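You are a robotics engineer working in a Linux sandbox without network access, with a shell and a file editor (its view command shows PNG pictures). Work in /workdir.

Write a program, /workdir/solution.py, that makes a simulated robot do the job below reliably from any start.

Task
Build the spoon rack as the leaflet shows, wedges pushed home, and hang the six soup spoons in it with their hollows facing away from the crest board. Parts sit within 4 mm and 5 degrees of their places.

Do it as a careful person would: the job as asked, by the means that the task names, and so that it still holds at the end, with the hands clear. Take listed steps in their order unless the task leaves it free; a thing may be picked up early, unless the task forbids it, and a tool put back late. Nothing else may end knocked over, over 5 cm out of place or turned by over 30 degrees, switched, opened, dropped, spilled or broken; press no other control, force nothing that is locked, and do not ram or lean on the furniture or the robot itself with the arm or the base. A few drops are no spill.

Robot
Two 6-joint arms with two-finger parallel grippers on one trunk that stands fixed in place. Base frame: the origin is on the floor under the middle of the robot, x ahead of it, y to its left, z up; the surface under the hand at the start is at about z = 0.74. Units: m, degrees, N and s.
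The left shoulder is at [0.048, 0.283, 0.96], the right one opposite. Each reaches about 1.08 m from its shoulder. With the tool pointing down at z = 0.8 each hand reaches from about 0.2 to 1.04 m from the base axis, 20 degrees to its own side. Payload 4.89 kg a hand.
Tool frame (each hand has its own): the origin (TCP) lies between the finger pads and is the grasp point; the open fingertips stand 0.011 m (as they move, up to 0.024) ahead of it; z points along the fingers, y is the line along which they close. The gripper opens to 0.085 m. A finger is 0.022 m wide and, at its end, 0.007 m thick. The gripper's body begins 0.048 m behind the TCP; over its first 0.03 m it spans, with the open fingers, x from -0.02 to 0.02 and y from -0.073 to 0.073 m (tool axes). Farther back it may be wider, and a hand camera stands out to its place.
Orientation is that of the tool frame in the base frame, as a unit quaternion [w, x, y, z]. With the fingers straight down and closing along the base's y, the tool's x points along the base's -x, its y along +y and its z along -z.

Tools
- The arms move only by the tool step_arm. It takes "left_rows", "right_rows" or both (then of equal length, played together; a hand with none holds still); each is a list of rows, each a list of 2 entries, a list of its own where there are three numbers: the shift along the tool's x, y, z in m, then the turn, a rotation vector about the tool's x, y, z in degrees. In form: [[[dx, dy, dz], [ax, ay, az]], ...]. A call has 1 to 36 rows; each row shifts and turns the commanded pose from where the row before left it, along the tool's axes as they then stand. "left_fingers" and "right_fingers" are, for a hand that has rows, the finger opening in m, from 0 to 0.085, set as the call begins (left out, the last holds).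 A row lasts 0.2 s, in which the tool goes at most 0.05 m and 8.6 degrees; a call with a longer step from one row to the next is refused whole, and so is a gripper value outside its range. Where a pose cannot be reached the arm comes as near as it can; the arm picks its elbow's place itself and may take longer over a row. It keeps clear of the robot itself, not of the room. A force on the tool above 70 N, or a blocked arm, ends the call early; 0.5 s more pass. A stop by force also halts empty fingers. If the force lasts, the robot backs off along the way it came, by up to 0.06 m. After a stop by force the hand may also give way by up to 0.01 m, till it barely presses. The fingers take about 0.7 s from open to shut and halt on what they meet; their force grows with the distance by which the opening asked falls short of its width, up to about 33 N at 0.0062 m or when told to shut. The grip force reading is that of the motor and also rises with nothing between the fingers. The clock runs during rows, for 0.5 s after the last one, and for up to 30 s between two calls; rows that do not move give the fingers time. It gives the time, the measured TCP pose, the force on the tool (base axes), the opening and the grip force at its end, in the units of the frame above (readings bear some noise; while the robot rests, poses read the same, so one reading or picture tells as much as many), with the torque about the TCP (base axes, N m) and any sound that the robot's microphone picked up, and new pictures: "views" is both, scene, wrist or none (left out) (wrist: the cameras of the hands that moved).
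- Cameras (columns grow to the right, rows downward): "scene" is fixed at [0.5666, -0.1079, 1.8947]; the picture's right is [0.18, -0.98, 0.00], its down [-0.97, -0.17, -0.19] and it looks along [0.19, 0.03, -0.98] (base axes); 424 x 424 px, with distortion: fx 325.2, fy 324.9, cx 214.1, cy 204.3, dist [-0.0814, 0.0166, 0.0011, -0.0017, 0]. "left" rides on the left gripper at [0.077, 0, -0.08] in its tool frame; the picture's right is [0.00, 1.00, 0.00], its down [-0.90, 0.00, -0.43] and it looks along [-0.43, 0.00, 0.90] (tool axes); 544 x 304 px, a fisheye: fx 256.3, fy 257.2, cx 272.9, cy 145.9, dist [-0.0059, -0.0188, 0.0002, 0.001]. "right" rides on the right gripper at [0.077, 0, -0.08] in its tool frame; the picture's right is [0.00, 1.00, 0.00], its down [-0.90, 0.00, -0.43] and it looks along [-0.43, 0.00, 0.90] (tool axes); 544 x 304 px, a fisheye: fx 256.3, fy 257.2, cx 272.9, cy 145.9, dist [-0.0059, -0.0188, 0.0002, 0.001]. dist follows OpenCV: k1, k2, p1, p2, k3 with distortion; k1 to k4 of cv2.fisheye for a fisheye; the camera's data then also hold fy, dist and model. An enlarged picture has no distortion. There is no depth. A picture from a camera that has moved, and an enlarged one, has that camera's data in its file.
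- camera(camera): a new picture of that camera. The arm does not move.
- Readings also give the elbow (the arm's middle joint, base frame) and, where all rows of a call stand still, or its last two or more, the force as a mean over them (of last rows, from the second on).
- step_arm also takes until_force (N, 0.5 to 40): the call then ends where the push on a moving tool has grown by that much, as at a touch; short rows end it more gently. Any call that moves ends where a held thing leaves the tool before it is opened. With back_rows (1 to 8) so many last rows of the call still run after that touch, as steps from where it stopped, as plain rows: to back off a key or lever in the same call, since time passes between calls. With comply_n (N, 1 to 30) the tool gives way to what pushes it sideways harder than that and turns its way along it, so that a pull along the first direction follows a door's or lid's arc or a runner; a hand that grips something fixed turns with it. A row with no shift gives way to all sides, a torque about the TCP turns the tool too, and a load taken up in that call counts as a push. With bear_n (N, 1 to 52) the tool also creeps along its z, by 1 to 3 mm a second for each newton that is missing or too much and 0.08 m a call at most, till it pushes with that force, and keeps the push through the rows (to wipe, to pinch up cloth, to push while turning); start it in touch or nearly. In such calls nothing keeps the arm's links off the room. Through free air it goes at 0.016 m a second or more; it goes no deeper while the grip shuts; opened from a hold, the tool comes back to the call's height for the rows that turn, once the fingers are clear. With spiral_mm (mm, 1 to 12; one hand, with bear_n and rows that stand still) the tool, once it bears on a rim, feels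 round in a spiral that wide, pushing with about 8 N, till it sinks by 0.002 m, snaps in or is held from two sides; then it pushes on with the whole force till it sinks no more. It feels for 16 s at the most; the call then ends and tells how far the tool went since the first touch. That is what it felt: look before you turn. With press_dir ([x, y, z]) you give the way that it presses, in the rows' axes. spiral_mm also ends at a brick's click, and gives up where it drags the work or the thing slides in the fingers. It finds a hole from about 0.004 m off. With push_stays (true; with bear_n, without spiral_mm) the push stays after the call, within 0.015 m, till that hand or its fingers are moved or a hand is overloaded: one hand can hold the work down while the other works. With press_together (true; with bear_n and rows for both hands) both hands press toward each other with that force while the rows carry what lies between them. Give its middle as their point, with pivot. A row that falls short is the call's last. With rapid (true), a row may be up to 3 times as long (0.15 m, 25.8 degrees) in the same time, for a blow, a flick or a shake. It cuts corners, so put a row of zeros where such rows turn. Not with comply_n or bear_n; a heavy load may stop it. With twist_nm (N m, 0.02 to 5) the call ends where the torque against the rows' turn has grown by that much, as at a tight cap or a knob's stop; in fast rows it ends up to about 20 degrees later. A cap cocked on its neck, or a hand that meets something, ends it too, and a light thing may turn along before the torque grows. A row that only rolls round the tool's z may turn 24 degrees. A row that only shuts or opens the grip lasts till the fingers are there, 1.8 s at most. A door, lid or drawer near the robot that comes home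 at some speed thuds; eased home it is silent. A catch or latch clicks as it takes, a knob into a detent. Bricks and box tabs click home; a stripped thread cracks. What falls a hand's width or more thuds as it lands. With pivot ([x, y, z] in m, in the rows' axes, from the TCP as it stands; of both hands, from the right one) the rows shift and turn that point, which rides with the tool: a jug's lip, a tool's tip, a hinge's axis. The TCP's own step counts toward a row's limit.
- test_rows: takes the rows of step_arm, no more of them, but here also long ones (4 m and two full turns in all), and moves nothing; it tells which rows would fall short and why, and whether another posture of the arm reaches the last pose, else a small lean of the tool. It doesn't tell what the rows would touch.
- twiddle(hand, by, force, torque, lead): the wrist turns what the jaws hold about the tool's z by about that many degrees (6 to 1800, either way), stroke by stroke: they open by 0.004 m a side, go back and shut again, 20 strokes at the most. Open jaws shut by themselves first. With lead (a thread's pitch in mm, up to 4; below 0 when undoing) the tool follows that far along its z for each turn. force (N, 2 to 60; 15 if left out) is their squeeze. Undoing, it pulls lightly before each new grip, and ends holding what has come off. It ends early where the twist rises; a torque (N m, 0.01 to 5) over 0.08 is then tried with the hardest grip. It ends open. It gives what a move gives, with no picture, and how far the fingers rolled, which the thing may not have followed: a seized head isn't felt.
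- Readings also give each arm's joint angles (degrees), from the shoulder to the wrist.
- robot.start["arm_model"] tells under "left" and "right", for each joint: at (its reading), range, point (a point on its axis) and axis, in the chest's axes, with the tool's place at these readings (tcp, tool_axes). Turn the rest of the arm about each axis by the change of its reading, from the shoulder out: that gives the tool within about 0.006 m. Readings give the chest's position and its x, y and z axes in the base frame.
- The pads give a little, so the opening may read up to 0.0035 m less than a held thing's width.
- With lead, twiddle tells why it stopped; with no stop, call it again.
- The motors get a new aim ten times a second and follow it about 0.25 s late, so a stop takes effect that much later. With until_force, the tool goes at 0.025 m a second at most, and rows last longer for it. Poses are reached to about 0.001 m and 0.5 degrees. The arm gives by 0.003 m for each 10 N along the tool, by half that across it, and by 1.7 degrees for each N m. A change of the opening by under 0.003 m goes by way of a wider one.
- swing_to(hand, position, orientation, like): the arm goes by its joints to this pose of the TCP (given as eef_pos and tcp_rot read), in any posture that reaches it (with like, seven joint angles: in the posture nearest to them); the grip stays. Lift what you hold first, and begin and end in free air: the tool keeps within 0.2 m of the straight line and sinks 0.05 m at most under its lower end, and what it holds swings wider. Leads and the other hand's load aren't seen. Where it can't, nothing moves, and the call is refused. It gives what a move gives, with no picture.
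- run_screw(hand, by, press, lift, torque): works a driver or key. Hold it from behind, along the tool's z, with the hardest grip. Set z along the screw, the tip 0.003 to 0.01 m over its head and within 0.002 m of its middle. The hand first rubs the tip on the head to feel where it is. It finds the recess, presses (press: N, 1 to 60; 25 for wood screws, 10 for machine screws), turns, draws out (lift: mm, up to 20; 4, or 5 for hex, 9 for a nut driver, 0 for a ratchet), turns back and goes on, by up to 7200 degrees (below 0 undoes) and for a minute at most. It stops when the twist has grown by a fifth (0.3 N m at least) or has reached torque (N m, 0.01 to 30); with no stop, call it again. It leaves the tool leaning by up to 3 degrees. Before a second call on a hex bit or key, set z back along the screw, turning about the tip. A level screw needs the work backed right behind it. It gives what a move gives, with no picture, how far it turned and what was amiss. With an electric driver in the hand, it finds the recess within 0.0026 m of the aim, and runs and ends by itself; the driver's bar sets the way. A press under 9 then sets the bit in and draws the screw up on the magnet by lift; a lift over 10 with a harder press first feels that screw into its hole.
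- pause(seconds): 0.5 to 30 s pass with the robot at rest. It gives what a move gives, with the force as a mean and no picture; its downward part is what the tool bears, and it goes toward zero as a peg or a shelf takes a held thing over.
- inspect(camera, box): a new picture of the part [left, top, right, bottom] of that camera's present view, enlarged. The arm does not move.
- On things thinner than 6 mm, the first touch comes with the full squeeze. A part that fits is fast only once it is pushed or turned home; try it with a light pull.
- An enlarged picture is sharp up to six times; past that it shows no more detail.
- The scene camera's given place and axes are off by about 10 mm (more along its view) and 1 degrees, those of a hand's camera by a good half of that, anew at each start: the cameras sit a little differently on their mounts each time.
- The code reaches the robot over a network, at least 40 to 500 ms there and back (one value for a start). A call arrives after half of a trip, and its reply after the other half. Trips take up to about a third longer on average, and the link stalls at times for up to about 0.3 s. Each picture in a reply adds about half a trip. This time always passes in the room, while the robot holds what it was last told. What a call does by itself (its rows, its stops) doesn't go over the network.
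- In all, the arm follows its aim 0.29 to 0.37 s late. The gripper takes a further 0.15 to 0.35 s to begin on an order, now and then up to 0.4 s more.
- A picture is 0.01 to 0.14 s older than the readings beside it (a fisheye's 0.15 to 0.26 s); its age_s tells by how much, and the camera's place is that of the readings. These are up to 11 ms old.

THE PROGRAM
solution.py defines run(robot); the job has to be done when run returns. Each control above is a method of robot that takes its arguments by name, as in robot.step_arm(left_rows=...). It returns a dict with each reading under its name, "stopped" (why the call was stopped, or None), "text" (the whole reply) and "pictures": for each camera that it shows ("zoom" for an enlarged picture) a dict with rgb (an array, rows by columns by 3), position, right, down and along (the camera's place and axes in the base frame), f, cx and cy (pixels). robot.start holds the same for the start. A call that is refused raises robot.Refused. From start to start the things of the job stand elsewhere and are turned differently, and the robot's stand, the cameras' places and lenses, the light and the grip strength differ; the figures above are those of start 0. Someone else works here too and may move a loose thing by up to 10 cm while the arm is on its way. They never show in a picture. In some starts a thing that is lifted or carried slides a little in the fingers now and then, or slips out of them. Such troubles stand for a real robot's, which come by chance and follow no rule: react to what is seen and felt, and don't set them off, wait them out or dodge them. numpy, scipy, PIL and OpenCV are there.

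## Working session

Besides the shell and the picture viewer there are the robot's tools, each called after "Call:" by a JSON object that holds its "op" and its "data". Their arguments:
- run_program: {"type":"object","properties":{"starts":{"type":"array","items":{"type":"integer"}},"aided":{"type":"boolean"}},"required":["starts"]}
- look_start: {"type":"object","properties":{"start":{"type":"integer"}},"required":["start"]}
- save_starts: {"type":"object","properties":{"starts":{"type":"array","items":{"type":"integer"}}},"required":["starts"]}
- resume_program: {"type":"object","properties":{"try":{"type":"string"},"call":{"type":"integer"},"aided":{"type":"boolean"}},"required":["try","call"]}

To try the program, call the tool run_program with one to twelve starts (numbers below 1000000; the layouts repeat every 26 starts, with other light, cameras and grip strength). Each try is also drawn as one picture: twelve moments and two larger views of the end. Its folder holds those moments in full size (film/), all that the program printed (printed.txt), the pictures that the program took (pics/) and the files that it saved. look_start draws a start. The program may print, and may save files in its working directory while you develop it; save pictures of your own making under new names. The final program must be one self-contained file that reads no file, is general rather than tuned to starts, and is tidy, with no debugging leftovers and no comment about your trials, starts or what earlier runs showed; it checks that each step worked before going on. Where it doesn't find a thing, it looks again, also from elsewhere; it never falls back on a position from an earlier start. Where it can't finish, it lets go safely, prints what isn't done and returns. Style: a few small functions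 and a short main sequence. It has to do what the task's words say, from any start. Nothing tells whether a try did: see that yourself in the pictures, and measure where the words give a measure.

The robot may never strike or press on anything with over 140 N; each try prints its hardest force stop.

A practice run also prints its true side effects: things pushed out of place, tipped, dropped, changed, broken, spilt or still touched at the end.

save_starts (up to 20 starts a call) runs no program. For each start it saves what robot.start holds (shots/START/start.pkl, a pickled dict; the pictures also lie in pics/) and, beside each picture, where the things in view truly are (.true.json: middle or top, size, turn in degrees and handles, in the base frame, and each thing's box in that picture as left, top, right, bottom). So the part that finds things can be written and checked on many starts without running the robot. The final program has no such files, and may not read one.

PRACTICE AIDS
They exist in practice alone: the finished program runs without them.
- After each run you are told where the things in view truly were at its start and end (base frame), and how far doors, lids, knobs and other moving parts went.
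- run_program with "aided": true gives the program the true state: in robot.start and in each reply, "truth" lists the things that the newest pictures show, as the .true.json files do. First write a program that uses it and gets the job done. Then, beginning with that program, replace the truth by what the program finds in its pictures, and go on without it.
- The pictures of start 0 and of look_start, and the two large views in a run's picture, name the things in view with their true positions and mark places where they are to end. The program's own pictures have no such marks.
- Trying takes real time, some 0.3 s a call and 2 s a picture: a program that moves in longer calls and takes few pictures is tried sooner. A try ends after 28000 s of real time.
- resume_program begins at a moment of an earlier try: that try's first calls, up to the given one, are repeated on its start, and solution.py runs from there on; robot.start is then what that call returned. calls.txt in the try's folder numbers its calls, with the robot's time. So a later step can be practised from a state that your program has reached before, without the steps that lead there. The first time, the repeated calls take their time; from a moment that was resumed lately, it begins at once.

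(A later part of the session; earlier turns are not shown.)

Call:
{"op": "run_program", "data": {"starts": [154,155,156,157,158,159,160,161,162,163,164,165], "aided": true}}

```text
start 154: the program ran to its end; ended at 1651 s after 652 calls; force stops 0; side effects: none; picture: runs/029_start154/film.png
truly, at the start (base frame, m): rack foot middle [0.869, -0.018, 0.751], turned -92.0 degrees; rack side middle [0.957, 0.17, 0.852], turned -86.0 degrees; rack side middle [0.952, 0.25, 0.852], turned -86.0 degrees; rack shelf middle [0.662, -0.058, 0.76], turned -95.0 degrees; wedge middle [0.726, 0.165, 0.746], turned -44.0 degrees; wedge middle [0.762, 0.477, 0.746], turned 80.0 degrees; rack shelf middle [0.737, -0.064, 0.76], turned -95.0 degrees; wedge middle [0.662, 0.146, 0.746], turned 62.0 degrees; wedge middle [0.767, 0.318, 0.746], turned -45.0 degrees; crest board middle [0.945, 0.329, 0.791], turned 4.0 degrees; short cherry soup spoon middle [0.923, -0.221, 0.757], turned 18.0 degrees; short cherry soup spoon middle [0.914, -0.328, 0.76], turned -5.0 degrees; short cherry soup spoon middle [0.936, -0.499, 0.746], turned 172.0 degrees; long ash soup spoon middle [0.708, -0.262, 0.76], turned 0.0 degrees; long ash soup spoon middle [0.698, -0.501, 0.746], turned -177.0 degrees; long ash soup spoon middle [0.7, -0.379, 0.76], turned 160.0 degrees
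truly, at the end (base frame, m): rack foot middle [0.869, -0.018, 0.751], turned -92.0 degrees; rack side middle [0.867, -0.118, 0.847], turned -92.0 degrees; rack side middle [0.874, 0.082, 0.847], turned -92.0 degrees; rack shelf middle [0.882, -0.018, 0.906], turned -92.0 degrees; wedge middle [0.825, -0.116, 0.868], turned -92.0 degrees; wedge middle [0.832, 0.083, 0.868], turned 89.0 degrees; rack shelf middle [0.829, -0.017, 0.856], turned -92.0 degrees; wedge middle [0.886, 0.081, 0.918], turned 88.0 degrees; wedge middle [0.879, -0.118, 0.918], turned -92.0 degrees; crest board middle [0.924, -0.021, 0.956], turned -92.0 degrees; short cherry soup spoon middle [0.83, 0.038, 0.86], turned 4.0 degrees; short cherry soup spoon middle [0.826, -0.072, 0.86], turned 3.0 degrees; short cherry soup spoon middle [0.828, -0.017, 0.861], turned -8.0 degrees; long ash soup spoon middle [0.879, -0.073, 0.906], turned 147.0 degrees; long ash soup spoon middle [0.88, -0.018, 0.906], turned -84.0 degrees; long ash soup spoon middle [0.883, 0.037, 0.907], turned -26.0 degrees
the rack is built and the spoons hang in it

start 155: the program ran to its end; ended at 2041 s after 822 calls; force stops 0; side effects: none; picture: runs/029_start155/film.png
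truly, at the start (base frame, m): rack foot middle [0.875, -0.021, 0.751], turned 90.0 degrees; rack side middle [0.912, 0.179, 0.852], turned -76.0 degrees; rack side middle [0.892, 0.257, 0.852], turned -76.0 degrees; rack shelf middle [0.648, -0.01, 0.76], turned -97.0 degrees; wedge middle [0.647, 0.116, 0.746], turned -53.0 degrees; wedge middle [0.747, 0.154, 0.746], turned -161.0 degrees; rack shelf middle [0.723, -0.019, 0.76], turned -97.0 degrees; wedge middle [0.751, 0.225, 0.746], turned -52.0 degrees; wedge middle [0.64, 0.188, 0.746], turned 140.0 degrees; crest board middle [0.871, 0.334, 0.791], turned 14.0 degrees; short cherry soup spoon middle [0.874, -0.237, 0.757], turned -65.0 degrees; short cherry soup spoon middle [0.892, -0.344, 0.76], turned -2.0 degrees; short cherry soup spoon middle [0.886, -0.477, 0.75], turned 102.0 degrees; long ash soup spoon middle [0.669, -0.221, 0.748], turned -5.0 degrees; long ash soup spoon middle [0.713, -0.346, 0.76], turned 3.0 degrees; long ash soup spoon middle [0.778, -0.474, 0.757], turned -105.0 degrees
truly, at the end (base frame, m): rack foot middle [0.874, -0.041, 0.751], turned 91.0 degrees; rack side middle [0.878, -0.141, 0.847], turned -89.0 degrees; rack side middle [0.874, 0.059, 0.847], turned -89.0 degrees; rack shelf middle [0.888, -0.041, 0.906], turned -89.0 degrees; wedge middle [0.833, 0.057, 0.868], turned 91.0 degrees; wedge middle [0.887, 0.058, 0.918], turned 92.0 degrees; rack shelf middle [0.834, -0.042, 0.856], turned -89.0 degrees; wedge middle [0.836, -0.143, 0.868], turned -88.0 degrees; wedge middle [0.89, -0.14, 0.918], turned -89.0 degrees; crest board middle [0.93, -0.041, 0.956], turned -89.0 degrees; short cherry soup spoon middle [0.833, -0.042, 0.861], turned 14.0 degrees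; short cherry soup spoon middle [0.835, -0.097, 0.861], turned -17.0 degrees; short cherry soup spoon middle [0.833, 0.013, 0.861], turned 7.0 degrees; long ash soup spoon middle [0.885, 0.014, 0.906], turned -127.0 degrees; long ash soup spoon middle [0.887, -0.096, 0.906], turned -8.0 degrees; long ash soup spoon middle [0.888, -0.041, 0.906], turned 75.0 degrees
the rack is built and the spoons hang in it

start 156: the program ran to its end; ended at 1718 s after 702 calls; force stops 0; side effects: none; picture: runs/029_start156/film.png
truly, at the start (base frame, m): rack foot middle [0.9, 0.027, 0.751], turned 84.0 degrees; rack side middle [0.892, 0.226, 0.852], turned -95.0 degrees; rack side middle [0.9, 0.305, 0.852], turned -95.0 degrees; rack shelf middle [0.69, 0.043, 0.759], turned -96.0 degrees; wedge middle [0.78, 0.232, 0.746], turned -34.0 degrees; wedge middle [0.687, 0.412, 0.746], turned 174.0 degrees; rack shelf middle [0.755, -0.026, 0.76], turned -92.0 degrees; wedge middle [0.715, 0.268, 0.746], turned 50.0 degrees; wedge middle [0.78, 0.316, 0.746], turned 70.0 degrees; crest board middle [0.906, 0.385, 0.791], turned -5.0 degrees; short cherry soup spoon middle [0.908, -0.23, 0.76], turned 0.0 degrees; short cherry soup spoon middle [0.953, -0.329, 0.76], turned -80.0 degrees; short cherry soup spoon middle [0.922, -0.501, 0.746], turned 159.0 degrees; long ash soup spoon middle [0.739, -0.223, 0.76], turned -3.0 degrees; long ash soup spoon middle [0.735, -0.301, 0.76], turned -3.0 degrees; long ash soup spoon middle [0.731, -0.445, 0.75], turned 64.0 degrees
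truly, at the end (base frame, m): rack foot middle [0.878, 0.047, 0.751], turned 95.0 degrees; rack side middle [0.888, -0.053, 0.847], turned -85.0 degrees; rack side middle [0.871, 0.147, 0.847], turned -85.0 degrees; rack shelf middle [0.892, 0.048, 0.906], turned -85.0 degrees; wedge middle [0.9, -0.051, 0.918], turned -85.0 degrees; wedge middle [0.846, -0.056, 0.868], turned -85.0 degrees; rack shelf middle [0.838, 0.044, 0.856], turned -85.0 degrees; wedge middle [0.884, 0.147, 0.918], turned 95.0 degrees; wedge middle [0.83, 0.142, 0.869], turned 95.0 degrees; crest board middle [0.934, 0.052, 0.956], turned -85.0 degrees; short cherry soup spoon middle [0.833, 0.098, 0.86], turned 18.0 degrees; short cherry soup spoon middle [0.841, -0.011, 0.86], turned 3.0 degrees; short cherry soup spoon middle [0.836, 0.043, 0.861], turned 8.0 degrees; long ash soup spoon middle [0.895, -0.007, 0.906], turned -129.0 degrees; long ash soup spoon middle [0.886, 0.102, 0.906], turned 170.0 degrees; long ash soup spoon middle [0.892, 0.048, 0.906], turned 39.0 degrees
the rack is built and the spoons hang in it

start 157: the program ran to its end; ended at 1679 s after 628 calls; force stops 0; side effects: none; picture: runs/029_start157/film.png
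truly, at the start (base frame, m): rack foot middle [0.622, 0.591, 0.751], turned -33.0 degrees; rack side middle [0.416, 0.767, 0.852], turned -39.0 degrees; rack side middle [0.353, 0.817, 0.852], turned -39.0 degrees; rack shelf middle [0.456, 0.44, 0.76], turned -44.0 degrees; wedge middle [0.349, 0.588, 0.746], turned -111.0 degrees; wedge middle [0.677, 0.856, 0.746], turned 167.0 degrees; rack shelf middle [0.508, 0.495, 0.76], turned -44.0 degrees; wedge middle [0.545, 0.933, 0.746], turned 140.0 degrees; wedge middle [0.159, 0.813, 0.746], turned 68.0 degrees; crest board middle [0.29, 0.865, 0.791], turned 51.0 degrees; short cherry soup spoon middle [0.779, 0.479, 0.76], turned 45.0 degrees; short cherry soup spoon middle [0.834, 0.424, 0.76], turned 45.0 degrees; short cherry soup spoon middle [0.92, 0.305, 0.75], turned 119.0 degrees; long ash soup spoon middle [0.666, 0.342, 0.76], turned 48.0 degrees; long ash soup spoon middle [0.724, 0.29, 0.76], turned 48.0 degrees; long ash soup spoon middle [0.839, 0.231, 0.755], turned -65.0 degrees
truly, at the end (base frame, m): rack foot middle [0.623, 0.591, 0.751], turned -33.0 degrees; rack side middle [0.708, 0.538, 0.847], turned -33.0 degrees; rack side middle [0.54, 0.646, 0.847], turned -33.0 degrees; rack shelf middle [0.63, 0.602, 0.906], turned -33.0 degrees; wedge middle [0.547, 0.656, 0.918], turned 147.0 degrees; wedge middle [0.685, 0.503, 0.868], turned -32.0 degrees; rack shelf middle [0.601, 0.557, 0.856], turned -33.0 degrees; wedge middle [0.518, 0.61, 0.868], turned 147.0 degrees; wedge middle [0.714, 0.549, 0.918], turned -33.0 degrees; crest board middle [0.654, 0.637, 0.956], turned -33.0 degrees; short cherry soup spoon middle [0.347, 0.631, 0.746], turned 171.0 degrees; short cherry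 soup spoon middle [0.648, 0.527, 0.861], turned 59.0 degrees; short cherry soup spoon middle [0.555, 0.586, 0.861], turned 53.0 degrees; long ash soup spoon middle [0.676, 0.571, 0.907], turned 105.0 degrees; long ash soup spoon middle [0.583, 0.63, 0.907], turned 85.0 degrees; long ash soup spoon middle [0.63, 0.601, 0.906], turned 155.0 degrees
giving up: the left arm was stopped: out of reach
not in place: a short spoon

start 158: the program ran to its end; ended at 992 s after 313 calls; force stops 0; side effects: none; picture: runs/029_start158/film.png
truly, at the start (base frame, m): rack foot middle [1.012, -0.03, 0.751], turned -178.0 degrees; rack side middle [0.895, 0.104, 0.852], turned -85.0 degrees; rack side middle [0.888, 0.184, 0.852], turned -85.0 degrees; rack shelf middle [0.681, -0.157, 0.76], turned -90.0 degrees; wedge middle [0.884, -0.176, 0.746], turned 32.0 degrees; wedge middle [0.735, 0.167, 0.746], turned 77.0 degrees; rack shelf middle [0.756, -0.157, 0.76], turned -90.0 degrees; wedge middle [0.852, 0.347, 0.746], turned 117.0 degrees; wedge middle [0.722, 0.1, 0.746], turned -18.0 degrees; crest board middle [0.879, 0.264, 0.791], turned 5.0 degrees; short cherry soup spoon middle [0.933, -0.414, 0.76], turned 180.0 degrees; short cherry soup spoon middle [0.919, -0.61, 0.746], turned -17.0 degrees; short cherry soup spoon middle [0.901, -0.51, 0.76], turned -6.0 degrees; long ash soup spoon middle [0.887, -0.205, 0.746], turned -139.0 degrees; long ash soup spoon middle [0.74, -0.436, 0.76], turned 3.0 degrees; long ash soup spoon middle [0.725, -0.574, 0.751], turned 90.0 degrees
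truly, at the end (base frame, m): rack foot middle [0.876, -0.07, 0.751], turned -83.0 degrees; rack side middle [0.89, -0.171, 0.847], turned -83.0 degrees; rack side middle [0.866, 0.028, 0.847], turned -83.0 degrees; rack shelf middle [0.89, -0.098, 0.866], turned -82.0 degrees; wedge middle [0.706, 0.041, 0.746], turned 150.0 degrees; wedge middle [0.735, 0.167, 0.746], turned 77.0 degrees; rack shelf middle [0.836, -0.077, 0.856], turned -83.0 degrees; wedge middle [0.852, 0.347, 0.746], turned 117.0 degrees; wedge middle [0.722, 0.1, 0.746], turned -18.0 degrees; crest board middle [0.879, 0.264, 0.791], turned 5.0 degrees; short cherry soup spoon middle [0.933, -0.414, 0.76], turned 180.0 degrees; short cherry soup spoon middle [0.919, -0.61, 0.746], turned -17.0 degrees; short cherry soup spoon middle [0.901, -0.51, 0.76], turned -6.0 degrees; long ash soup spoon middle [0.698, 0.299, 0.746], turned -89.0 degrees; long ash soup spoon middle [0.74, -0.436, 0.76], turned 3.0 degrees; long ash soup spoon middle [0.725, -0.574, 0.751], turned 90.0 degrees
giving up: the upper shelf was not found
not in place: the upper shelf, a wedge, a wedge, a wedge, a wedge, the crest board, a long spoon, a long spoon, a long spoon, a short spoon, a short spoon, a short spoon

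start 159: the program ran to its end; ended at 3509 s after 1302 calls; force stops 0; side effects: none; picture: runs/029_start159/film.png
truly, at the start (base frame, m): rack foot middle [0.844, -0.026, 0.751], turned -89.0 degrees; rack side middle [0.813, 0.168, 0.852], turned -105.0 degrees; rack side middle [0.833, 0.246, 0.852], turned -105.0 degrees; rack shelf middle [0.627, -0.044, 0.76], turned 97.0 degrees; wedge middle [0.709, 0.423, 0.746], turned 4.0 degrees; wedge middle [1.065, 0.081, 0.746], turned 69.0 degrees; rack shelf middle [0.714, -0.051, 0.76], turned -94.0 degrees; wedge middle [0.618, 0.263, 0.746], turned -69.0 degrees; wedge middle [0.715, 0.156, 0.746], turned -82.0 degrees; crest board middle [0.851, 0.324, 0.791], turned -15.0 degrees; short cherry soup spoon middle [0.902, -0.198, 0.746], turned 9.0 degrees; short cherry soup spoon middle [0.959, -0.311, 0.746], turned -81.0 degrees; short cherry soup spoon middle [0.729, -0.325, 0.755], turned -9.0 degrees; long ash soup spoon middle [0.676, -0.232, 0.759], turned 0.0 degrees; long ash soup spoon middle [0.818, -0.506, 0.746], turned -164.0 degrees; long ash soup spoon middle [0.708, -0.418, 0.76], turned 0.0 degrees
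truly, at the end (base frame, m): rack foot middle [0.83, -0.064, 0.751], turned -94.0 degrees; rack side middle [0.825, -0.164, 0.847], turned -94.0 degrees; rack side middle [0.838, 0.036, 0.847], turned -94.0 degrees; rack shelf middle [0.844, -0.065, 0.906], turned 86.0 degrees; wedge middle [0.796, 0.038, 0.868], turned 85.0 degrees; wedge middle [0.85, 0.034, 0.918], turned 86.0 degrees; rack shelf middle [0.79, -0.061, 0.856], turned -94.0 degrees; wedge middle [0.783, -0.16, 0.868], turned -94.0 degrees; wedge middle [0.738, 0.156, 0.746], turned -96.0 degrees; crest board middle [0.886, -0.067, 0.956], turned -94.0 degrees; short cherry soup spoon middle [0.793, -0.006, 0.86], turned 0.0 degrees; short cherry soup spoon middle [0.789, -0.061, 0.861], turned -5.0 degrees; short cherry soup spoon middle [0.786, -0.116, 0.861], turned -3.0 degrees; long ash soup spoon middle [0.753, 0.301, 0.764], turned -172.0 degrees; long ash soup spoon middle [0.845, -0.01, 0.906], turned 58.0 degrees; long ash soup spoon middle [0.839, -0.12, 0.906], turned 88.0 degrees
the rack is built and the spoons hang in it

start 160: the program ran to its end; ended at 1429 s after 573 calls; force stops 0; side effects: none; picture: runs/029_start160/film.png
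truly, at the start (base frame, m): rack foot middle [0.837, -0.022, 0.751], turned -92.0 degrees; rack side middle [0.798, 0.182, 0.852], turned -95.0 degrees; rack side middle [0.805, 0.261, 0.852], turned -95.0 degrees; rack shelf middle [0.625, -0.018, 0.76], turned -89.0 degrees; wedge middle [0.685, 0.162, 0.746], turned -169.0 degrees; wedge middle [0.66, 0.403, 0.746], turned -166.0 degrees; rack shelf middle [0.7, -0.016, 0.76], turned -89.0 degrees; wedge middle [0.661, 0.25, 0.746], turned 20.0 degrees; wedge middle [0.913, 0.452, 0.746], turned 40.0 degrees; crest board middle [0.81, 0.341, 0.791], turned -5.0 degrees; short cherry soup spoon middle [0.89, -0.295, 0.76], turned 0.0 degrees; short cherry soup spoon middle [0.937, -0.5, 0.756], turned -79.0 degrees; short cherry soup spoon middle [0.849, -0.471, 0.76], turned -67.0 degrees; long ash soup spoon middle [0.702, -0.253, 0.76], turned -8.0 degrees; long ash soup spoon middle [0.714, -0.337, 0.76], turned 0.0 degrees; long ash soup spoon middle [0.728, -0.472, 0.75], turned 120.0 degrees
truly, at the end (base frame, m): rack foot middle [0.837, -0.021, 0.751], turned -92.0 degrees; rack side middle [0.835, -0.121, 0.847], turned -92.0 degrees; rack side middle [0.843, 0.079, 0.847], turned -92.0 degrees; rack shelf middle [0.851, -0.022, 0.906], turned -92.0 degrees; wedge middle [0.793, -0.119, 0.868], turned -92.0 degrees; wedge middle [0.847, -0.121, 0.918], turned -92.0 degrees; rack shelf middle [0.797, -0.02, 0.856], turned -92.0 degrees; wedge middle [0.801, 0.08, 0.868], turned 88.0 degrees; wedge middle [0.855, 0.077, 0.918], turned 88.0 degrees; crest board middle [0.893, -0.023, 0.956], turned -92.0 degrees; short cherry soup spoon middle [0.794, -0.075, 0.86], turned 9.0 degrees; short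 cherry soup spoon middle [0.798, 0.035, 0.86], turned 5.0 degrees; short cherry soup spoon middle [0.796, -0.02, 0.861], turned 2.0 degrees; long ash soup spoon middle [0.846, -0.077, 0.906], turned -24.0 degrees; long ash soup spoon middle [0.852, 0.033, 0.906], turned -108.0 degrees; long ash soup spoon middle [0.851, -0.022, 0.906], turned -5.0 degrees
the rack is built and the spoons hang in it

start 161: the program ran to its end; ended at 1558 s after 610 calls; force stops 0; side effects: none; picture: runs/029_start161/film.png
truly, at the start (base frame, m): rack foot middle [0.866, -0.054, 0.751], turned 89.0 degrees; rack side middle [0.906, 0.123, 0.852], turned -91.0 degrees; rack side middle [0.907, 0.203, 0.852], turned -91.0 degrees; rack shelf middle [0.649, 0.002, 0.76], turned 99.0 degrees; wedge middle [0.697, 0.313, 0.746], turned -93.0 degrees; wedge middle [0.847, 0.463, 0.746], turned -180.0 degrees; rack shelf middle [0.741, -0.042, 0.76], turned -92.0 degrees; wedge middle [0.754, 0.168, 0.746], turned 46.0 degrees; wedge middle [0.697, 0.395, 0.746], turned 144.0 degrees; crest board middle [0.906, 0.283, 0.791], turned -1.0 degrees; short cherry soup spoon middle [0.858, -0.282, 0.758], turned -120.0 degrees; short cherry soup spoon middle [0.967, -0.407, 0.746], turned 87.0 degrees; short cherry soup spoon middle [0.841, -0.482, 0.758], turned 87.0 degrees; long ash soup spoon middle [0.694, -0.254, 0.76], turned 4.0 degrees; long ash soup spoon middle [0.699, -0.332, 0.76], turned 4.0 degrees; long ash soup spoon middle [0.675, -0.479, 0.75], turned 80.0 degrees
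truly, at the end (base frame, m): rack foot middle [0.866, -0.054, 0.751], turned 89.0 degrees; rack side middle [0.866, -0.154, 0.847], turned -91.0 degrees; rack side middle [0.87, 0.046, 0.847], turned -91.0 degrees; rack shelf middle [0.881, -0.054, 0.906], turned 89.0 degrees; wedge middle [0.824, -0.152, 0.868], turned -91.0 degrees; wedge middle [0.878, -0.153, 0.918], turned -91.0 degrees; rack shelf middle [0.826, -0.053, 0.856], turned -91.0 degrees; wedge middle [0.828, 0.046, 0.868], turned 89.0 degrees; wedge middle [0.882, 0.045, 0.918], turned 89.0 degrees; crest board middle [0.922, -0.055, 0.956], turned -91.0 degrees; short cherry soup spoon middle [0.825, -0.108, 0.86], turned -11.0 degrees; short cherry soup spoon middle [0.826, -0.053, 0.86], turned 4.0 degrees; short cherry soup spoon middle [0.827, 0.002, 0.861], turned 6.0 degrees; long ash soup spoon middle [0.877, -0.109, 0.906], turned -15.0 degrees; long ash soup spoon middle [0.88, 0.001, 0.906], turned 26.0 degrees; long ash soup spoon middle [0.881, -0.054, 0.906], turned 8.0 degrees
the rack is built and the spoons hang in it

start 162: the program ran to its end; ended at 1747 s after 705 calls; force stops 0; side effects: none; picture: runs/029_start162/film.png
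truly, at the start (base frame, m): rack foot middle [0.895, -0.024, 0.751], turned -86.0 degrees; rack side middle [0.889, 0.17, 0.852], turned -105.0 degrees; rack side middle [0.909, 0.248, 0.852], turned -105.0 degrees; rack shelf middle [0.676, -0.043, 0.76], turned -89.0 degrees; wedge middle [0.698, 0.28, 0.746], turned -42.0 degrees; wedge middle [0.781, 0.182, 0.746], turned 88.0 degrees; rack shelf middle [0.751, -0.042, 0.76], turned -89.0 degrees; wedge middle [0.78, 0.446, 0.746], turned -158.0 degrees; wedge middle [0.746, 0.357, 0.746], turned 152.0 degrees; crest board middle [0.927, 0.325, 0.791], turned -15.0 degrees; short cherry soup spoon middle [0.873, -0.318, 0.746], turned -89.0 degrees; short cherry soup spoon middle [0.913, -0.198, 0.746], turned 177.0 degrees; short cherry soup spoon middle [0.963, -0.456, 0.76], turned -4.0 degrees; long ash soup spoon middle [0.72, -0.251, 0.759], turned -21.0 degrees; long ash soup spoon middle [0.673, -0.417, 0.746], turned 95.0 degrees; long ash soup spoon middle [0.808, -0.485, 0.756], turned 70.0 degrees
truly, at the end (base frame, m): rack foot middle [0.877, -0.024, 0.751], turned -88.0 degrees; rack side middle [0.883, -0.124, 0.847], turned -88.0 degrees; rack side middle [0.876, 0.076, 0.847], turned -88.0 degrees; rack shelf middle [0.892, -0.024, 0.906], turned -88.0 degrees; wedge middle [0.834, 0.074, 0.868], turned 92.0 degrees; wedge middle [0.895, -0.123, 0.918], turned -88.0 degrees; rack shelf middle [0.838, -0.026, 0.856], turned -88.0 degrees; wedge middle [0.888, 0.076, 0.918], turned 94.0 degrees; wedge middle [0.841, -0.125, 0.868], turned -88.0 degrees; crest board middle [0.934, -0.022, 0.956], turned -88.0 degrees; short cherry soup spoon middle [0.84, -0.081, 0.86], turned 13.0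 degrees; short cherry soup spoon middle [0.836, 0.029, 0.86], turned 15.0 degrees; short cherry soup spoon middle [0.839, -0.025, 0.861], turned 0.0 degrees; long ash soup spoon middle [0.893, -0.079, 0.906], turned 124.0 degrees; long ash soup spoon middle [0.891, -0.023, 0.906], turned -75.0 degrees; long ash soup spoon middle [0.889, 0.031, 0.906], turned 16.0 degrees
the rack is built and the spoons hang in it

start 163: the program ran to its end; ended at 1087 s after 431 calls; force stops 0; side effects: none; picture: runs/029_start163/film.png
truly, at the start (base frame, m): rack foot middle [0.945, -0.023, 0.751], turned -87.0 degrees; rack side middle [0.887, 0.18, 0.852], turned -90.0 degrees; rack side middle [0.887, 0.26, 0.852], turned -90.0 degrees; rack shelf middle [0.689, -0.052, 0.76], turned -94.0 degrees; wedge middle [0.82, 0.05, 0.746], turned -95.0 degrees; wedge middle [1.066, 0.082, 0.746], turned 54.0 degrees; rack shelf middle [0.764, -0.058, 0.76], turned -94.0 degrees; wedge middle [0.773, 0.228, 0.746], turned -76.0 degrees; wedge middle [0.927, 0.412, 0.746], turned -24.0 degrees; crest board middle [0.885, 0.34, 0.791], turned 0.0 degrees; short cherry soup spoon middle [0.926, -0.242, 0.76], turned 1.0 degrees; short cherry soup spoon middle [0.797, -0.52, 0.746], turned 153.0 degrees; short cherry soup spoon middle [0.937, -0.346, 0.76], turned 9.0 degrees; long ash soup spoon middle [0.742, -0.26, 0.76], turned 0.0 degrees; long ash soup spoon middle [0.743, -0.338, 0.76], turned 0.0 degrees; long ash soup spoon middle [0.743, -0.416, 0.76], turned 0.0 degrees
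truly, at the end (base frame, m): rack foot middle [0.945, -0.022, 0.751], turned -87.0 degrees; rack side middle [0.953, -0.122, 0.847], turned -87.0 degrees; rack side middle [0.941, 0.077, 0.847], turned -87.0 degrees; rack shelf middle [0.974, 0.481, 0.746], turned 178.0 degrees; wedge middle [0.82, 0.05, 0.746], turned -95.0 degrees; wedge middle [1.066, 0.082, 0.746], turned 54.0 degrees; rack shelf middle [0.906, -0.024, 0.856], turned -87.0 degrees; wedge middle [0.773, 0.228, 0.746], turned -76.0 degrees; wedge middle [0.927, 0.412, 0.746], turned -24.0 degrees; crest board middle [0.885, 0.34, 0.791], turned 0.0 degrees; short cherry soup spoon middle [0.926, -0.242, 0.76], turned 1.0 degrees; short cherry soup spoon middle [0.797, -0.52, 0.746], turned 153.0 degrees; short cherry soup spoon middle [0.937, -0.346, 0.76], turned 9.0 degrees; long ash soup spoon middle [0.742, -0.26, 0.76], turned 0.0 degrees; long ash soup spoon middle [0.743, -0.338, 0.76], turned 0.0 degrees; long ash soup spoon middle [0.743, -0.416, 0.76], turned 0.0 degrees
giving up: the upper shelf could not be brought to its place
not in place: the upper shelf, a wedge, a wedge, a wedge, a wedge, the crest board, a long spoon, a long spoon, a long spoon, a short spoon, a short spoon, a short spoon

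start 164: the program ran to its end; ended at 1472 s after 587 calls; force stops 0; side effects: none; picture: runs/029_start164/film.png
truly, at the start (base frame, m): rack foot middle [0.855, -0.03, 0.751], turned -90.0 degrees; rack side middle [0.874, 0.151, 0.852], turned -81.0 degrees; rack side middle [0.861, 0.23, 0.852], turned -81.0 degrees; rack shelf middle [0.655, -0.047, 0.76], turned -88.0 degrees; wedge middle [0.667, 0.115, 0.746], turned 15.0 degrees; wedge middle [0.776, 0.432, 0.746], turned 6.0 degrees; rack shelf middle [0.722, -0.006, 0.76], turned 96.0 degrees; wedge middle [0.892, 0.435, 0.746], turned 97.0 degrees; wedge middle [0.632, 0.188, 0.746], turned 35.0 degrees; crest board middle [0.847, 0.309, 0.791], turned 9.0 degrees; short cherry soup spoon middle [0.888, -0.225, 0.761], turned -142.0 degrees; short cherry soup spoon middle [0.833, -0.505, 0.746], turned 32.0 degrees; short cherry soup spoon middle [0.882, -0.399, 0.76], turned 0.0 degrees; long ash soup spoon middle [0.684, -0.239, 0.76], turned 1.0 degrees; long ash soup spoon middle [0.684, -0.317, 0.76], turned 1.0 degrees; long ash soup spoon middle [0.661, -0.417, 0.758], turned 165.0 degrees
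truly, at the end (base frame, m): rack foot middle [0.855, -0.03, 0.751], turned -90.0 degrees; rack side middle [0.857, -0.13, 0.847], turned -90.0 degrees; rack side middle [0.857, 0.07, 0.847], turned -90.0 degrees; rack shelf middle [0.869, -0.03, 0.906], turned -90.0 degrees; wedge middle [0.815, -0.13, 0.869], turned -90.0 degrees; wedge middle [0.869, -0.129, 0.918], turned -90.0 degrees; rack shelf middle [0.815, -0.03, 0.856], turned 90.0 degrees; wedge middle [0.869, 0.069, 0.918], turned 90.0 degrees; wedge middle [0.815, 0.069, 0.869], turned 90.0 degrees; crest board middle [0.911, -0.031, 0.956], turned -90.0 degrees; short cherry soup spoon middle [0.815, -0.085, 0.861], turned -3.0 degrees; short cherry soup spoon middle [0.814, -0.03, 0.86], turned -1.0 degrees; short cherry soup spoon middle [0.815, 0.025, 0.86], turned 8.0 degrees; long ash soup spoon middle [0.866, -0.085, 0.906], turned 37.0 degrees; long ash soup spoon middle [0.867, 0.025, 0.906], turned 23.0 degrees; long ash soup spoon middle [0.869, -0.03, 0.906], turned -28.0 degrees
the rack is built and the spoons hang in it

start 165: the program ran to its end; ended at 1637 s after 634 calls; force stops 0; side effects: none; picture: runs/029_start165/film.png
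truly, at the start (base frame, m): rack foot middle [0.873, -0.081, 0.751], turned -87.0 degrees; rack side middle [0.882, 0.126, 0.852], turned -78.0 degrees; rack side middle [0.866, 0.204, 0.852], turned -78.0 degrees; rack shelf middle [0.63, -0.088, 0.76], turned -90.0 degrees; wedge middle [0.692, 0.441, 0.746], turned -40.0 degrees; wedge middle [0.889, 0.359, 0.746], turned -157.0 degrees; rack shelf middle [0.705, -0.087, 0.76], turned -90.0 degrees; wedge middle [0.681, 0.345, 0.746], turned -43.0 degrees; wedge middle [0.702, 0.081, 0.746], turned -155.0 degrees; crest board middle [0.847, 0.282, 0.791], turned 12.0 degrees; short cherry soup spoon middle [0.831, -0.483, 0.757], turned 154.0 degrees; short cherry soup spoon middle [0.911, -0.326, 0.753], turned 84.0 degrees; short cherry soup spoon middle [0.964, -0.499, 0.746], turned 100.0 degrees; long ash soup spoon middle [0.783, -0.311, 0.76], turned 0.0 degrees; long ash soup spoon middle [0.684, -0.395, 0.76], turned -4.0 degrees; long ash soup spoon middle [0.666, -0.536, 0.755], turned 121.0 degrees
truly, at the end (base frame, m): rack foot middle [0.873, -0.081, 0.751], turned -88.0 degrees; rack side middle [0.88, -0.181, 0.847], turned -88.0 degrees; rack side middle [0.871, 0.019, 0.847], turned -88.0 degrees; rack shelf middle [0.888, -0.081, 0.906], turned -88.0 degrees; wedge middle [0.838, -0.182, 0.868], turned -88.0 degrees; wedge middle [0.892, -0.18, 0.918], turned -88.0 degrees; rack shelf middle [0.833, -0.083, 0.856], turned -88.0 degrees; wedge middle [0.829, 0.016, 0.868], turned 92.0 degrees; wedge middle [0.883, 0.018, 0.918], turned 92.0 degrees; crest board middle [0.929, -0.079, 0.956], turned 92.0 degrees; short cherry soup spoon middle [0.836, -0.138, 0.861], turned 1.0 degrees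; short cherry soup spoon middle [0.833, -0.083, 0.861], turned 5.0 degrees; short cherry soup spoon middle [0.831, -0.028, 0.861], turned 3.0 degrees; long ash soup spoon middle [0.89, -0.136, 0.906], turned 104.0 degrees; long ash soup spoon middle [0.883, -0.026, 0.906], turned 120.0 degrees; long ash soup spoon middle [0.887, -0.081, 0.906], turned 2.0 degrees
the rack is built and the spoons hang in it
```

```bash
cd /workdir; cp -r src tmp/src029; for s in 154 155 156 157 158 159 160 161 162 163 164 165; do echo "--- $s"; grep -nE "^!!" runs/029_start$s/log.txt | cut -c1-130; done
```

```text
--- 154
300:!! NUDGED wedge [726.2 165.  136. ] -> [711.3 156.9 101.5]
309:!! TROUBLE the wedge is not where it was
974:!! NUDGED short cherry spoon [710.8  90.9 115.8] -> [661.4  79.6  89.9]
984:!! TROUBLE the short cherry spoon is not where it was
--- 155
307:!! NUDGED wedge [751.8 226.4 128.1] -> [735.9 220.4  93.5]
316:!! TROUBLE the wedge is not where it was
419:!! TROUBLE the wedge is not where it was
553:!! TROUBLE a wedge did not go in
596:!! TROUBLE the wedge slipped out of the left hand
1350:!! NUDGED short cherry spoon [ 733.8 -185.5  148.3] -> [ 698.2 -221.6  122.4]
1361:!! TROUBLE the short cherry spoon is not where it was
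--- 156
354:!! NUDGED wedge [ 780.1  316.4 -109.4] -> [763.1 317.  -74.8]
363:!! TROUBLE the wedge is not where it was
1117:!! NUDGED short cherry spoon [ 739.1  206.5 -126.9] -> [ 713.2  221.  -111.8]
1127:!! TROUBLE the short cherry spoon is not where it was
1301:!! TROUBLE the short cherry spoon slipped out of the right hand
--- 157
320:!! NUDGED wedge [676.7 854.9 -12.3] -> [668.3 840.1 -46.9]
329:!! TROUBLE the wedge is not where it was
1004:!! NUDGED short cherry spoon [900.9 340.4 -61.7] -> [862.9 307.1 -35.8]
1017:!! TROUBLE the short cherry spoon is not where it was
1264:!! TROUBLE the left arm was stopped: out of reach
1284:!! TROUBLE the left arm was stopped: out of reach
1288:!! TROUBLE the left arm was stopped: out of reach
1293:!! TROUBLE the left arm was stopped: out of reach
--- 158
70:!! NUDGED wedge [ 883.8 -175.1 -148. ] -> [ 870.9 -164.  -113.4]
79:!! TROUBLE the wedge is not where it was
435:!! TROUBLE the shelf is not in its place
494:!! TROUBLE the shelf is not where it was
535:!! TROUBLE the upper shelf was not found
570:!! TROUBLE the upper shelf was not found
--- 159
42:!! NUDGED short cherry spoon [ 940.8 -191.6 -170.5] -> [ 940.4 -187.4 -177.9]
501:!! NUDGED wedge [714.9 155.7  96.5] -> [718.8 155.4  75.5]
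510:!! TROUBLE the wedge is not where it was
766:!! TROUBLE a wedge could not be brought to its place
935:!! TROUBLE a wedge could not be brought to its place
1099:!! TROUBLE a wedge could not be brought to its place
1262:!! TROUBLE a wedge could not be brought to its place
1263:!! SKIPPED a wedge
1564:!! BIASED crest
1652:!! TROUBLE the long ash spoon has turned in the fingers
1667:!! TROUBLE no grip brings the long ash spoon nearer to its place
1683:!! TROUBLE the long ash spoon slipped out of the right hand
1823:!! TROUBLE the long ash spoon is not where it was
2049:!! TROUBLE the long ash spoon is not where it was
2150:!! TROUBLE a long spoon was not found
2250:!! NUDGED long ash spoon [ 755.9 -100.2    1.9] -> [719.2 -88.9   0.9]
2263:!! TROUBLE the long ash spoon is not where it was
2371:!! TROUBLE the long ash spoon is not in its place
2372:!! SKIPPED a long spoon
2579:!! NUDGED short cherry spoon [ 965.5 -350.5   98.7] -> [ 955.5 -351.3   90.2]
--- 160
299:!! NUDGED wedge [685.  162.8  11.2] -> [683.2 145.9 -23.3]
633:!! BIASED crest
919:!! NUDGED short cherry spoon [672.8 233.3 -85. ] -> [624.6 217.7 -59.1]
932:!! TROUBLE the short cherry spoon has been moved
--- 161
308:!! NUDGED wedge [696.8 312.6  86.5] -> [680.3 308.6 121.1]
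704:!! BIASED crest
1015:!! NUDGED short cherry spoon [ 969.4 -367.   -92.8] -> [ 971.3 -367.2 -101.3]
1037:!! TROUBLE the fingers did not get hold of the short cherry spoon
--- 162
43:!! NUDGED short cherry spoon [ 873.4 -195.3   -3.4] -> [ 873.7 -199.1   14. ]
424:!! NUDGED wedge [779.6 446.6  21.7] -> [780.9 429.7 -12.9]
433:!! TROUBLE the wedge is not where it was
--- 163
312:!! TROUBLE the upper shelf could not be brought to its place
502:!! TROUBLE the upper shelf could not be brought to its place
698:!! TROUBLE the upper shelf could not be brought to its place
890:!! TROUBLE the upper shelf could not be brought to its place
--- 164
297:!! NUDGED wedge [ 667.4  115.  -164.9] -> [ 658.3  129.3 -130.3]
306:!! TROUBLE the wedge is not where it was
932:!! NUDGED short cherry spoon [679.2 103.1  71.6] -> [664.5 104.5  97.5]
942:!! TROUBLE the short cherry spoon is not where it was
--- 165
310:!! NUDGED wedge [680.8 344.8 136.9] -> [666.  336.4 102.3]
319:!! TROUBLE the wedge is not where it was
972:!! NUDGED short cherry spoon [ 956.7 -458.7  -80.3] -> [ 964.9 -456.1  -65.2]
986:!! TROUBLE the short cherry spoon has been moved
1177:!! TROUBLE the fingers did not get hold of the short cherry spoon
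```

```bash
cd /workdir && grep -n "out of reach" runs/029_start157/log.txt | cut -c1-420 | head; tail -45 runs/029_start157/log.txt | grep -v "   fit" | cut -c1-200
```

```text
1263:     l #605 t1602 n24   at [328.1 617.7 824.3] err [0. 0. 0.] 0.0 F [-0.6  0.3  0.2] w24.8  ["left hand out of reach, approached as far as the arm can: row 6 (row 6: the arm would meet the robot's body; short by 0.008 m and 8.0 degrees)"] 
1264:!! TROUBLE the left arm was stopped: out of reach
1283:     l #621 t1660 n50   at [186.5 770.5 820.7] err [0. 0. 0.] 0.0 F [ 0.4 -1.4  0. ] w24.8  ["left hand out of reach, approached as far as the arm can: row 17 (row 17: the arm would meet the robot's body; short by 0.009 m and 0.0 degrees)"] 
1284:!! TROUBLE the left arm was stopped: out of reach
1287:     l #623 t1662 n41   at [186.5 770.7 820.6] err [0. 0. 0.] 0.0 F [ 0.7  0.5 -0.7] w24.8  ["left hand out of reach, approached as far as the arm can: row 1 (row 1: the arm would meet the robot's body; short by 0.012 m and 7.0 degrees)"] 
1288:!! TROUBLE the left arm was stopped: out of reach
1292:     l #625 t1663 n41   at [186.5 770.6 820.6] err [0. 0. 0.] 0.0 F [ 1.   0.5 -0.4] w24.8  ["left hand out of reach, approached as far as the arm can: row 1 (row 1: the arm would meet the robot's body; short by 0.011 m and 7.0 degrees)"] 
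1293:!! TROUBLE the left arm was stopped: out of reach
 - insert  #604 cpu211
     carry z [42, 50, 62, 78, 82, 87, 95, 107, 140, 183, 219, 218]
     l #605 t1602 n24   at [328.1 617.7 824.3] err [0. 0. 0.] 0.0 F [-0.6  0.3  0.2] w24.8  ["left hand out of reach, approached as far as the arm can: row 6 (row 6: the arm would meet the robot's bod
!! TROUBLE the left arm was stopped: out of reach
== review  #605 cpu211
     carry z [65, 72, 80, 83, 83, 81, 78, 73, 67, 75, 112, 151, 214, 284]
     l #606 t1609 n27   at [ 842.8  506.  1036.6] err [ 1.4  1.8 -1.4] 0.3 F [ 0.5 -0.8  0.3] w24.8   
     carry z [258, 234, 210, 186, 164, 142, 161, 198, 234, 270, 305]
     l #608 t1613 n11   at [ 656.   400.1 1063.8] err [ 0.7  1.3 -0.9] 0.3 F [ 0.3  0.6 -1.2] w24.8   
     carry z [306, 307, 307, 307, 307, 307, 306, 306, 305]
     l #610 t1617 n9   at [ 713.9  667.1 1064.8] err [-0.9 -0.2  0.1] 0.1 F [ 0.  -0.2  0.3] w24.8   
     carry z [305, 305, 304, 303, 301, 300, 298, 296]
     l #612 t1621 n8   at [ 533.9  597.3 1057.3] err [-0.2  0.2 -1.4] 0.4 F [ 0.3  0.  -0.5] w24.8   
     l #614 t1626 n7   at [ 553.9  790.  1057.8] err [ 0.7 -0.6  0.5] 0.2 F [-1.1 -0.5  0.6] w24.8   
     carry z [282, 270, 257, 242, 227, 211, 195, 201, 230, 261, 295]
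     l #616 t1631 n11   at [ 326.7  773.8 1058.1] err [0.4 0.7 0.8] 0.2 F [ 0.4 -0.3 -0.4] w24.8   
     l #618 t1634 n6   at [ 382.3 1007.2 1052.1] err [-0.4  1.5 -0.7] 0.4 F [-0.4  0.  -0.8] w24.8   
  found sh[ 389 1019 1033] sp[834 424 743] sp[728 293 743]
== build  #619 cpu232
== fill 14 a short spoon #619 cpu232
 - insert  #619 cpu232
     carry z [247, 75, 68, 62, 93, 115, 103, 108, 142, 206]
     l #621 t1660 n50   at [186.5 770.5 820.7] err [0. 0. 0.] 0.0 F [ 0.4 -1.4  0. ] w24.8  ["left hand out of reach, approached as far as the arm can: row 17 (row 17: the arm would meet the robot's b
!! TROUBLE the left arm was stopped: out of reach
== review  #621 cpu233
     carry z [61, 63, 63, 61, 61, 62, 66, 74, 116, 194, 352]
     l #623 t1662 n41   at [186.5 770.7 820.6] err [0. 0. 0.] 0.0 F [ 0.7  0.5 -0.7] w24.8  ["left hand out of reach, approached as far as the arm can: row 1 (row 1: the arm would meet the robot's bod
!! TROUBLE the left arm was stopped: out of reach
  found sh[193 783 801] sp[834 424 743] sp[728 293 743]
== review  #623 cpu233
     carry z [61, 63, 63, 61, 61, 62, 66, 74, 116, 194, 352]
     l #625 t1663 n41   at [186.5 770.6 820.6] err [0. 0. 0.] 0.0 F [ 1.   0.5 -0.4] w24.8  ["left hand out of reach, approached as far as the arm can: row 1 (row 1: the arm would meet the robot's bod
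!! TROUBLE the left arm was stopped: out of reach
  found sh[193 783 801] sp[834 424 743] sp[728 293 743]
 - finish  #625 cpu234
 - put_down  #625 cpu234
     carry z [72, 82, 82, 82, 83, 84, 85, 86, 89, 60, 40]
     l #626 t1666 n11   at [335.1 634.  801.1] err [1.1 1.1 0.7] 0.2 F [-0.4  0.1 -0.2] w24.8   
     carry z [37, 34, 31, 29, 26, 23, 20, 17, 14, 12, 9, 6, 3]
     l #627 t1670 n13  {'until_force': 3} at [333.9 633.8 766.3] err [-0.6  0.4 -0.1] 0.1 F [-0.4  0.3 -0.4] w24.8 stopped in row 13 (left hand): the force on the tool changed by as muc  
     l #628 t1671 n1 open 47.0  at [333.9 633.7 766.3] err [-0.6  0.3 -0.1] 0.1 F [ 0.3 -0.8 -0.5] w47.2   
     l #629 t1673 n4   at [320.2 634.9 803.4] err [-0.9 -0.8 -0.6] 0.1 F [ 0.3  0.4 -0.3] w47.2   
     l #630 t1677 n18   at [ 483.3  508.7 1117.1] err [-0.1 -1.   0.3] 0.2 F [ 0.9 -0.1 -1. ] w47.2   
     r #631 t1679 n1   at [ 257.   -33.5 1116.6] err [ 0.8  0.8 -0.2] 0.4 F [0.2 0.8 0.6] w85.3   
end cpu234
```

```bash
cd /workdir && sed -n 33,87p src/40_arms.py; sed -n 1,12p src/40_arms.py; ls runs/029_start157; tail -12 runs/029_start157/calls.txt | cut -c1-300; grep -c "out of reach" runs/02*_start*/log.txt | grep -v ":0"
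```

```text
def folded(tools, links):
    """Whether the gripper's knuckles or camera come too near the arm's own forearm and wrist."""
    bulges = placed(tools, np.array([(0, 62, -87, 14), (0, -62, -87, 14), (-42, 0, -94, 20), (81, 0, -99, 25)]))
    bulges, links = bulges[..., None, :], links[..., None, 5:15, :]
    return (norm((bulges - links)[..., :3], axis=-1) - (bulges + links)[..., 3]).min((-2, -1)) < 22


class Arm:
    """Kinematics of an arm in its usual posture; the left one mirrors the right. All methods take batches."""

    def __init__(self, name):
        self.name, self.mirror = name, np.diag([1, 1 if name == "right" else -1, 1, 1])

    def joints(self, tools):
        """Joint angles for tool poses; out of reach, the elbow's angle is negative."""
        x, _, z, origin = np.moveaxis((self.mirror @ tools @ self.mirror)[..., :3, :], -1, 0)
        wrist = origin - FLANGE * z - SHOULDER
        away = np.maximum(norm(wrist[..., :2], axis=-1), OFFSET)
        pan = np.arctan2(wrist[..., 1], wrist[..., 0]) - np.arcsin(OFFSET / away)
        ahead = np.stack([np.cos(pan), np.sin(pan), 0 * pan], -1)
        pitch = np.arctan2(-(z * ahead).sum(-1), -z[..., 2])
        link = ahead * np.cos(pitch)[..., None] - Z * np.sin(pitch)[..., None]
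        out, up = ((wrist - WRIST * link) * ahead).sum(-1), (wrist - WRIST * link)[..., 2]
        bend = (out ** 2 + up ** 2 - UPPER ** 2 - FORE ** 2) / (2 * UPPER * FORE)
        elbow = np.arccos(np.clip(bend, -1, 1)) - np.maximum(bend - 1, 0)
        lift = np.arctan2(out, up) - np.arctan2(FORE * np.sin(elbow), UPPER + FORE * np.cos(elbow))
        lean = np.arccos(np.clip((z * np.cross(Z, ahead)).sum(-1), -1, 1))
        spin = np.arctan2((x * np.cross(link, z)).sum(-1), -(x * link).sum(-1))
        return np.degrees(np.stack([pan, lift, elbow, lift + elbow - pitch, lean, spin], -1))

    @staticmethod
    def slack(joints):
        """By how many degrees the joints stay within their limits."""
        return np.minimum(joints - LIMITS[:, 0], LIMITS[:, 1] - joints).min(-1)

    def chain(self, joints):
        """The tool poses at these joint angles, and balls that fill the arm."""
        pan, lift, elbow, wrist, lean, spin = np.moveaxis(np.radians(joints), -1, 0)[..., None]
        ahead, side = X * np.cos(pan) + Y * np.sin(pan), Y * np.cos(pan) - X * np.sin(pan)
        upper, fore, link = (ahead * np.sin(a) + Z * np.cos(a)
                             for a in (lift, lift + elbow, lift + elbow - wrist + np.pi / 2))
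        z = np.cross(link, side) * -np.sin(lean) + side * np.cos(lean)
        x = np.cross(link, z) * np.sin(spin) - link * np.cos(spin)
        middle = SHOULDER + UPPER * upper
        end = middle + FORE * fore
        head = end + OFFSET * side + WRIST * link
        tools = np.zeros(x.shape[:-1] + (4, 4)) + np.eye(4)
        tools[..., :3, :] = np.stack([x, np.cross(z, x), z, head + FLANGE * z], -1)
        balls = [(SHOULDER + UPPER * t * upper + 138 * side, 66) for t in (0.3, 0.55, 0.8, 1)]
        balls += [(middle + 20 * side, 62)]
        balls += [(middle + FORE * t * fore + 7 * side, 46) for t in (0.15, 0.3, 0.45, 0.6, 0.75, 0.88)]
        balls += [(end + s * side, 46) for s in (-15, 22, 60, 98)] + [(head - s * link, 46) for s in (0, 40, 80, 120)]
        balls += [(head + s * z, 46) for s in (-26, 22)]
        balls = np.stack([np.concatenate([point, 0 * pan + radius], -1) for point, radius in balls], -2)
        return self.mirror @ tools @ self.mirror, balls @ self.mirror
# ---------------------------------------------------------------- the arms

SHOULDER, UPPER, FORE, OFFSET, WRIST, FLANGE = np.array([60, -420, 960]), 425, 392, 134, 100, 242
LIMITS = np.array([(-165, 165), (-90, 107), (8, 158), (-60, 268), (18, 162), (-172, 172)])
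RAISE = np.array([0, 1, 0, 1, 0, 0])


def fingertip(opening):
    """How far the fingertips stand ahead of the tool's origin."""
    return np.sqrt(57 ** 2 - (opening / 2 - 5) ** 2) - 33


calls.txt
film
film.png
log.pkl
log.txt
pics
printed.txt
room.pkl
room_review165.pkl
room_review204.pkl
room_review522.pkl
room_review619.pkl
room_review623.pkl
room_review625.pkl
solution.py
617 1631.8 s step_arm
618 1634.1 s step_arm
619 1635.2 s step_arm
620 1660.2 s step_arm
621 1661.6 s step_arm
622 1662.9 s step_arm
623 1666.2 s step_arm
624 1669.8 s step_arm
625 1671.2 s step_arm
626 1672.9 s step_arm
627 1677.4 s step_arm
628 1678.6 s step_arm
runs/021_start68/log.txt:2
runs/024_start146/log.txt:2
runs/029_start157/log.txt:8
```

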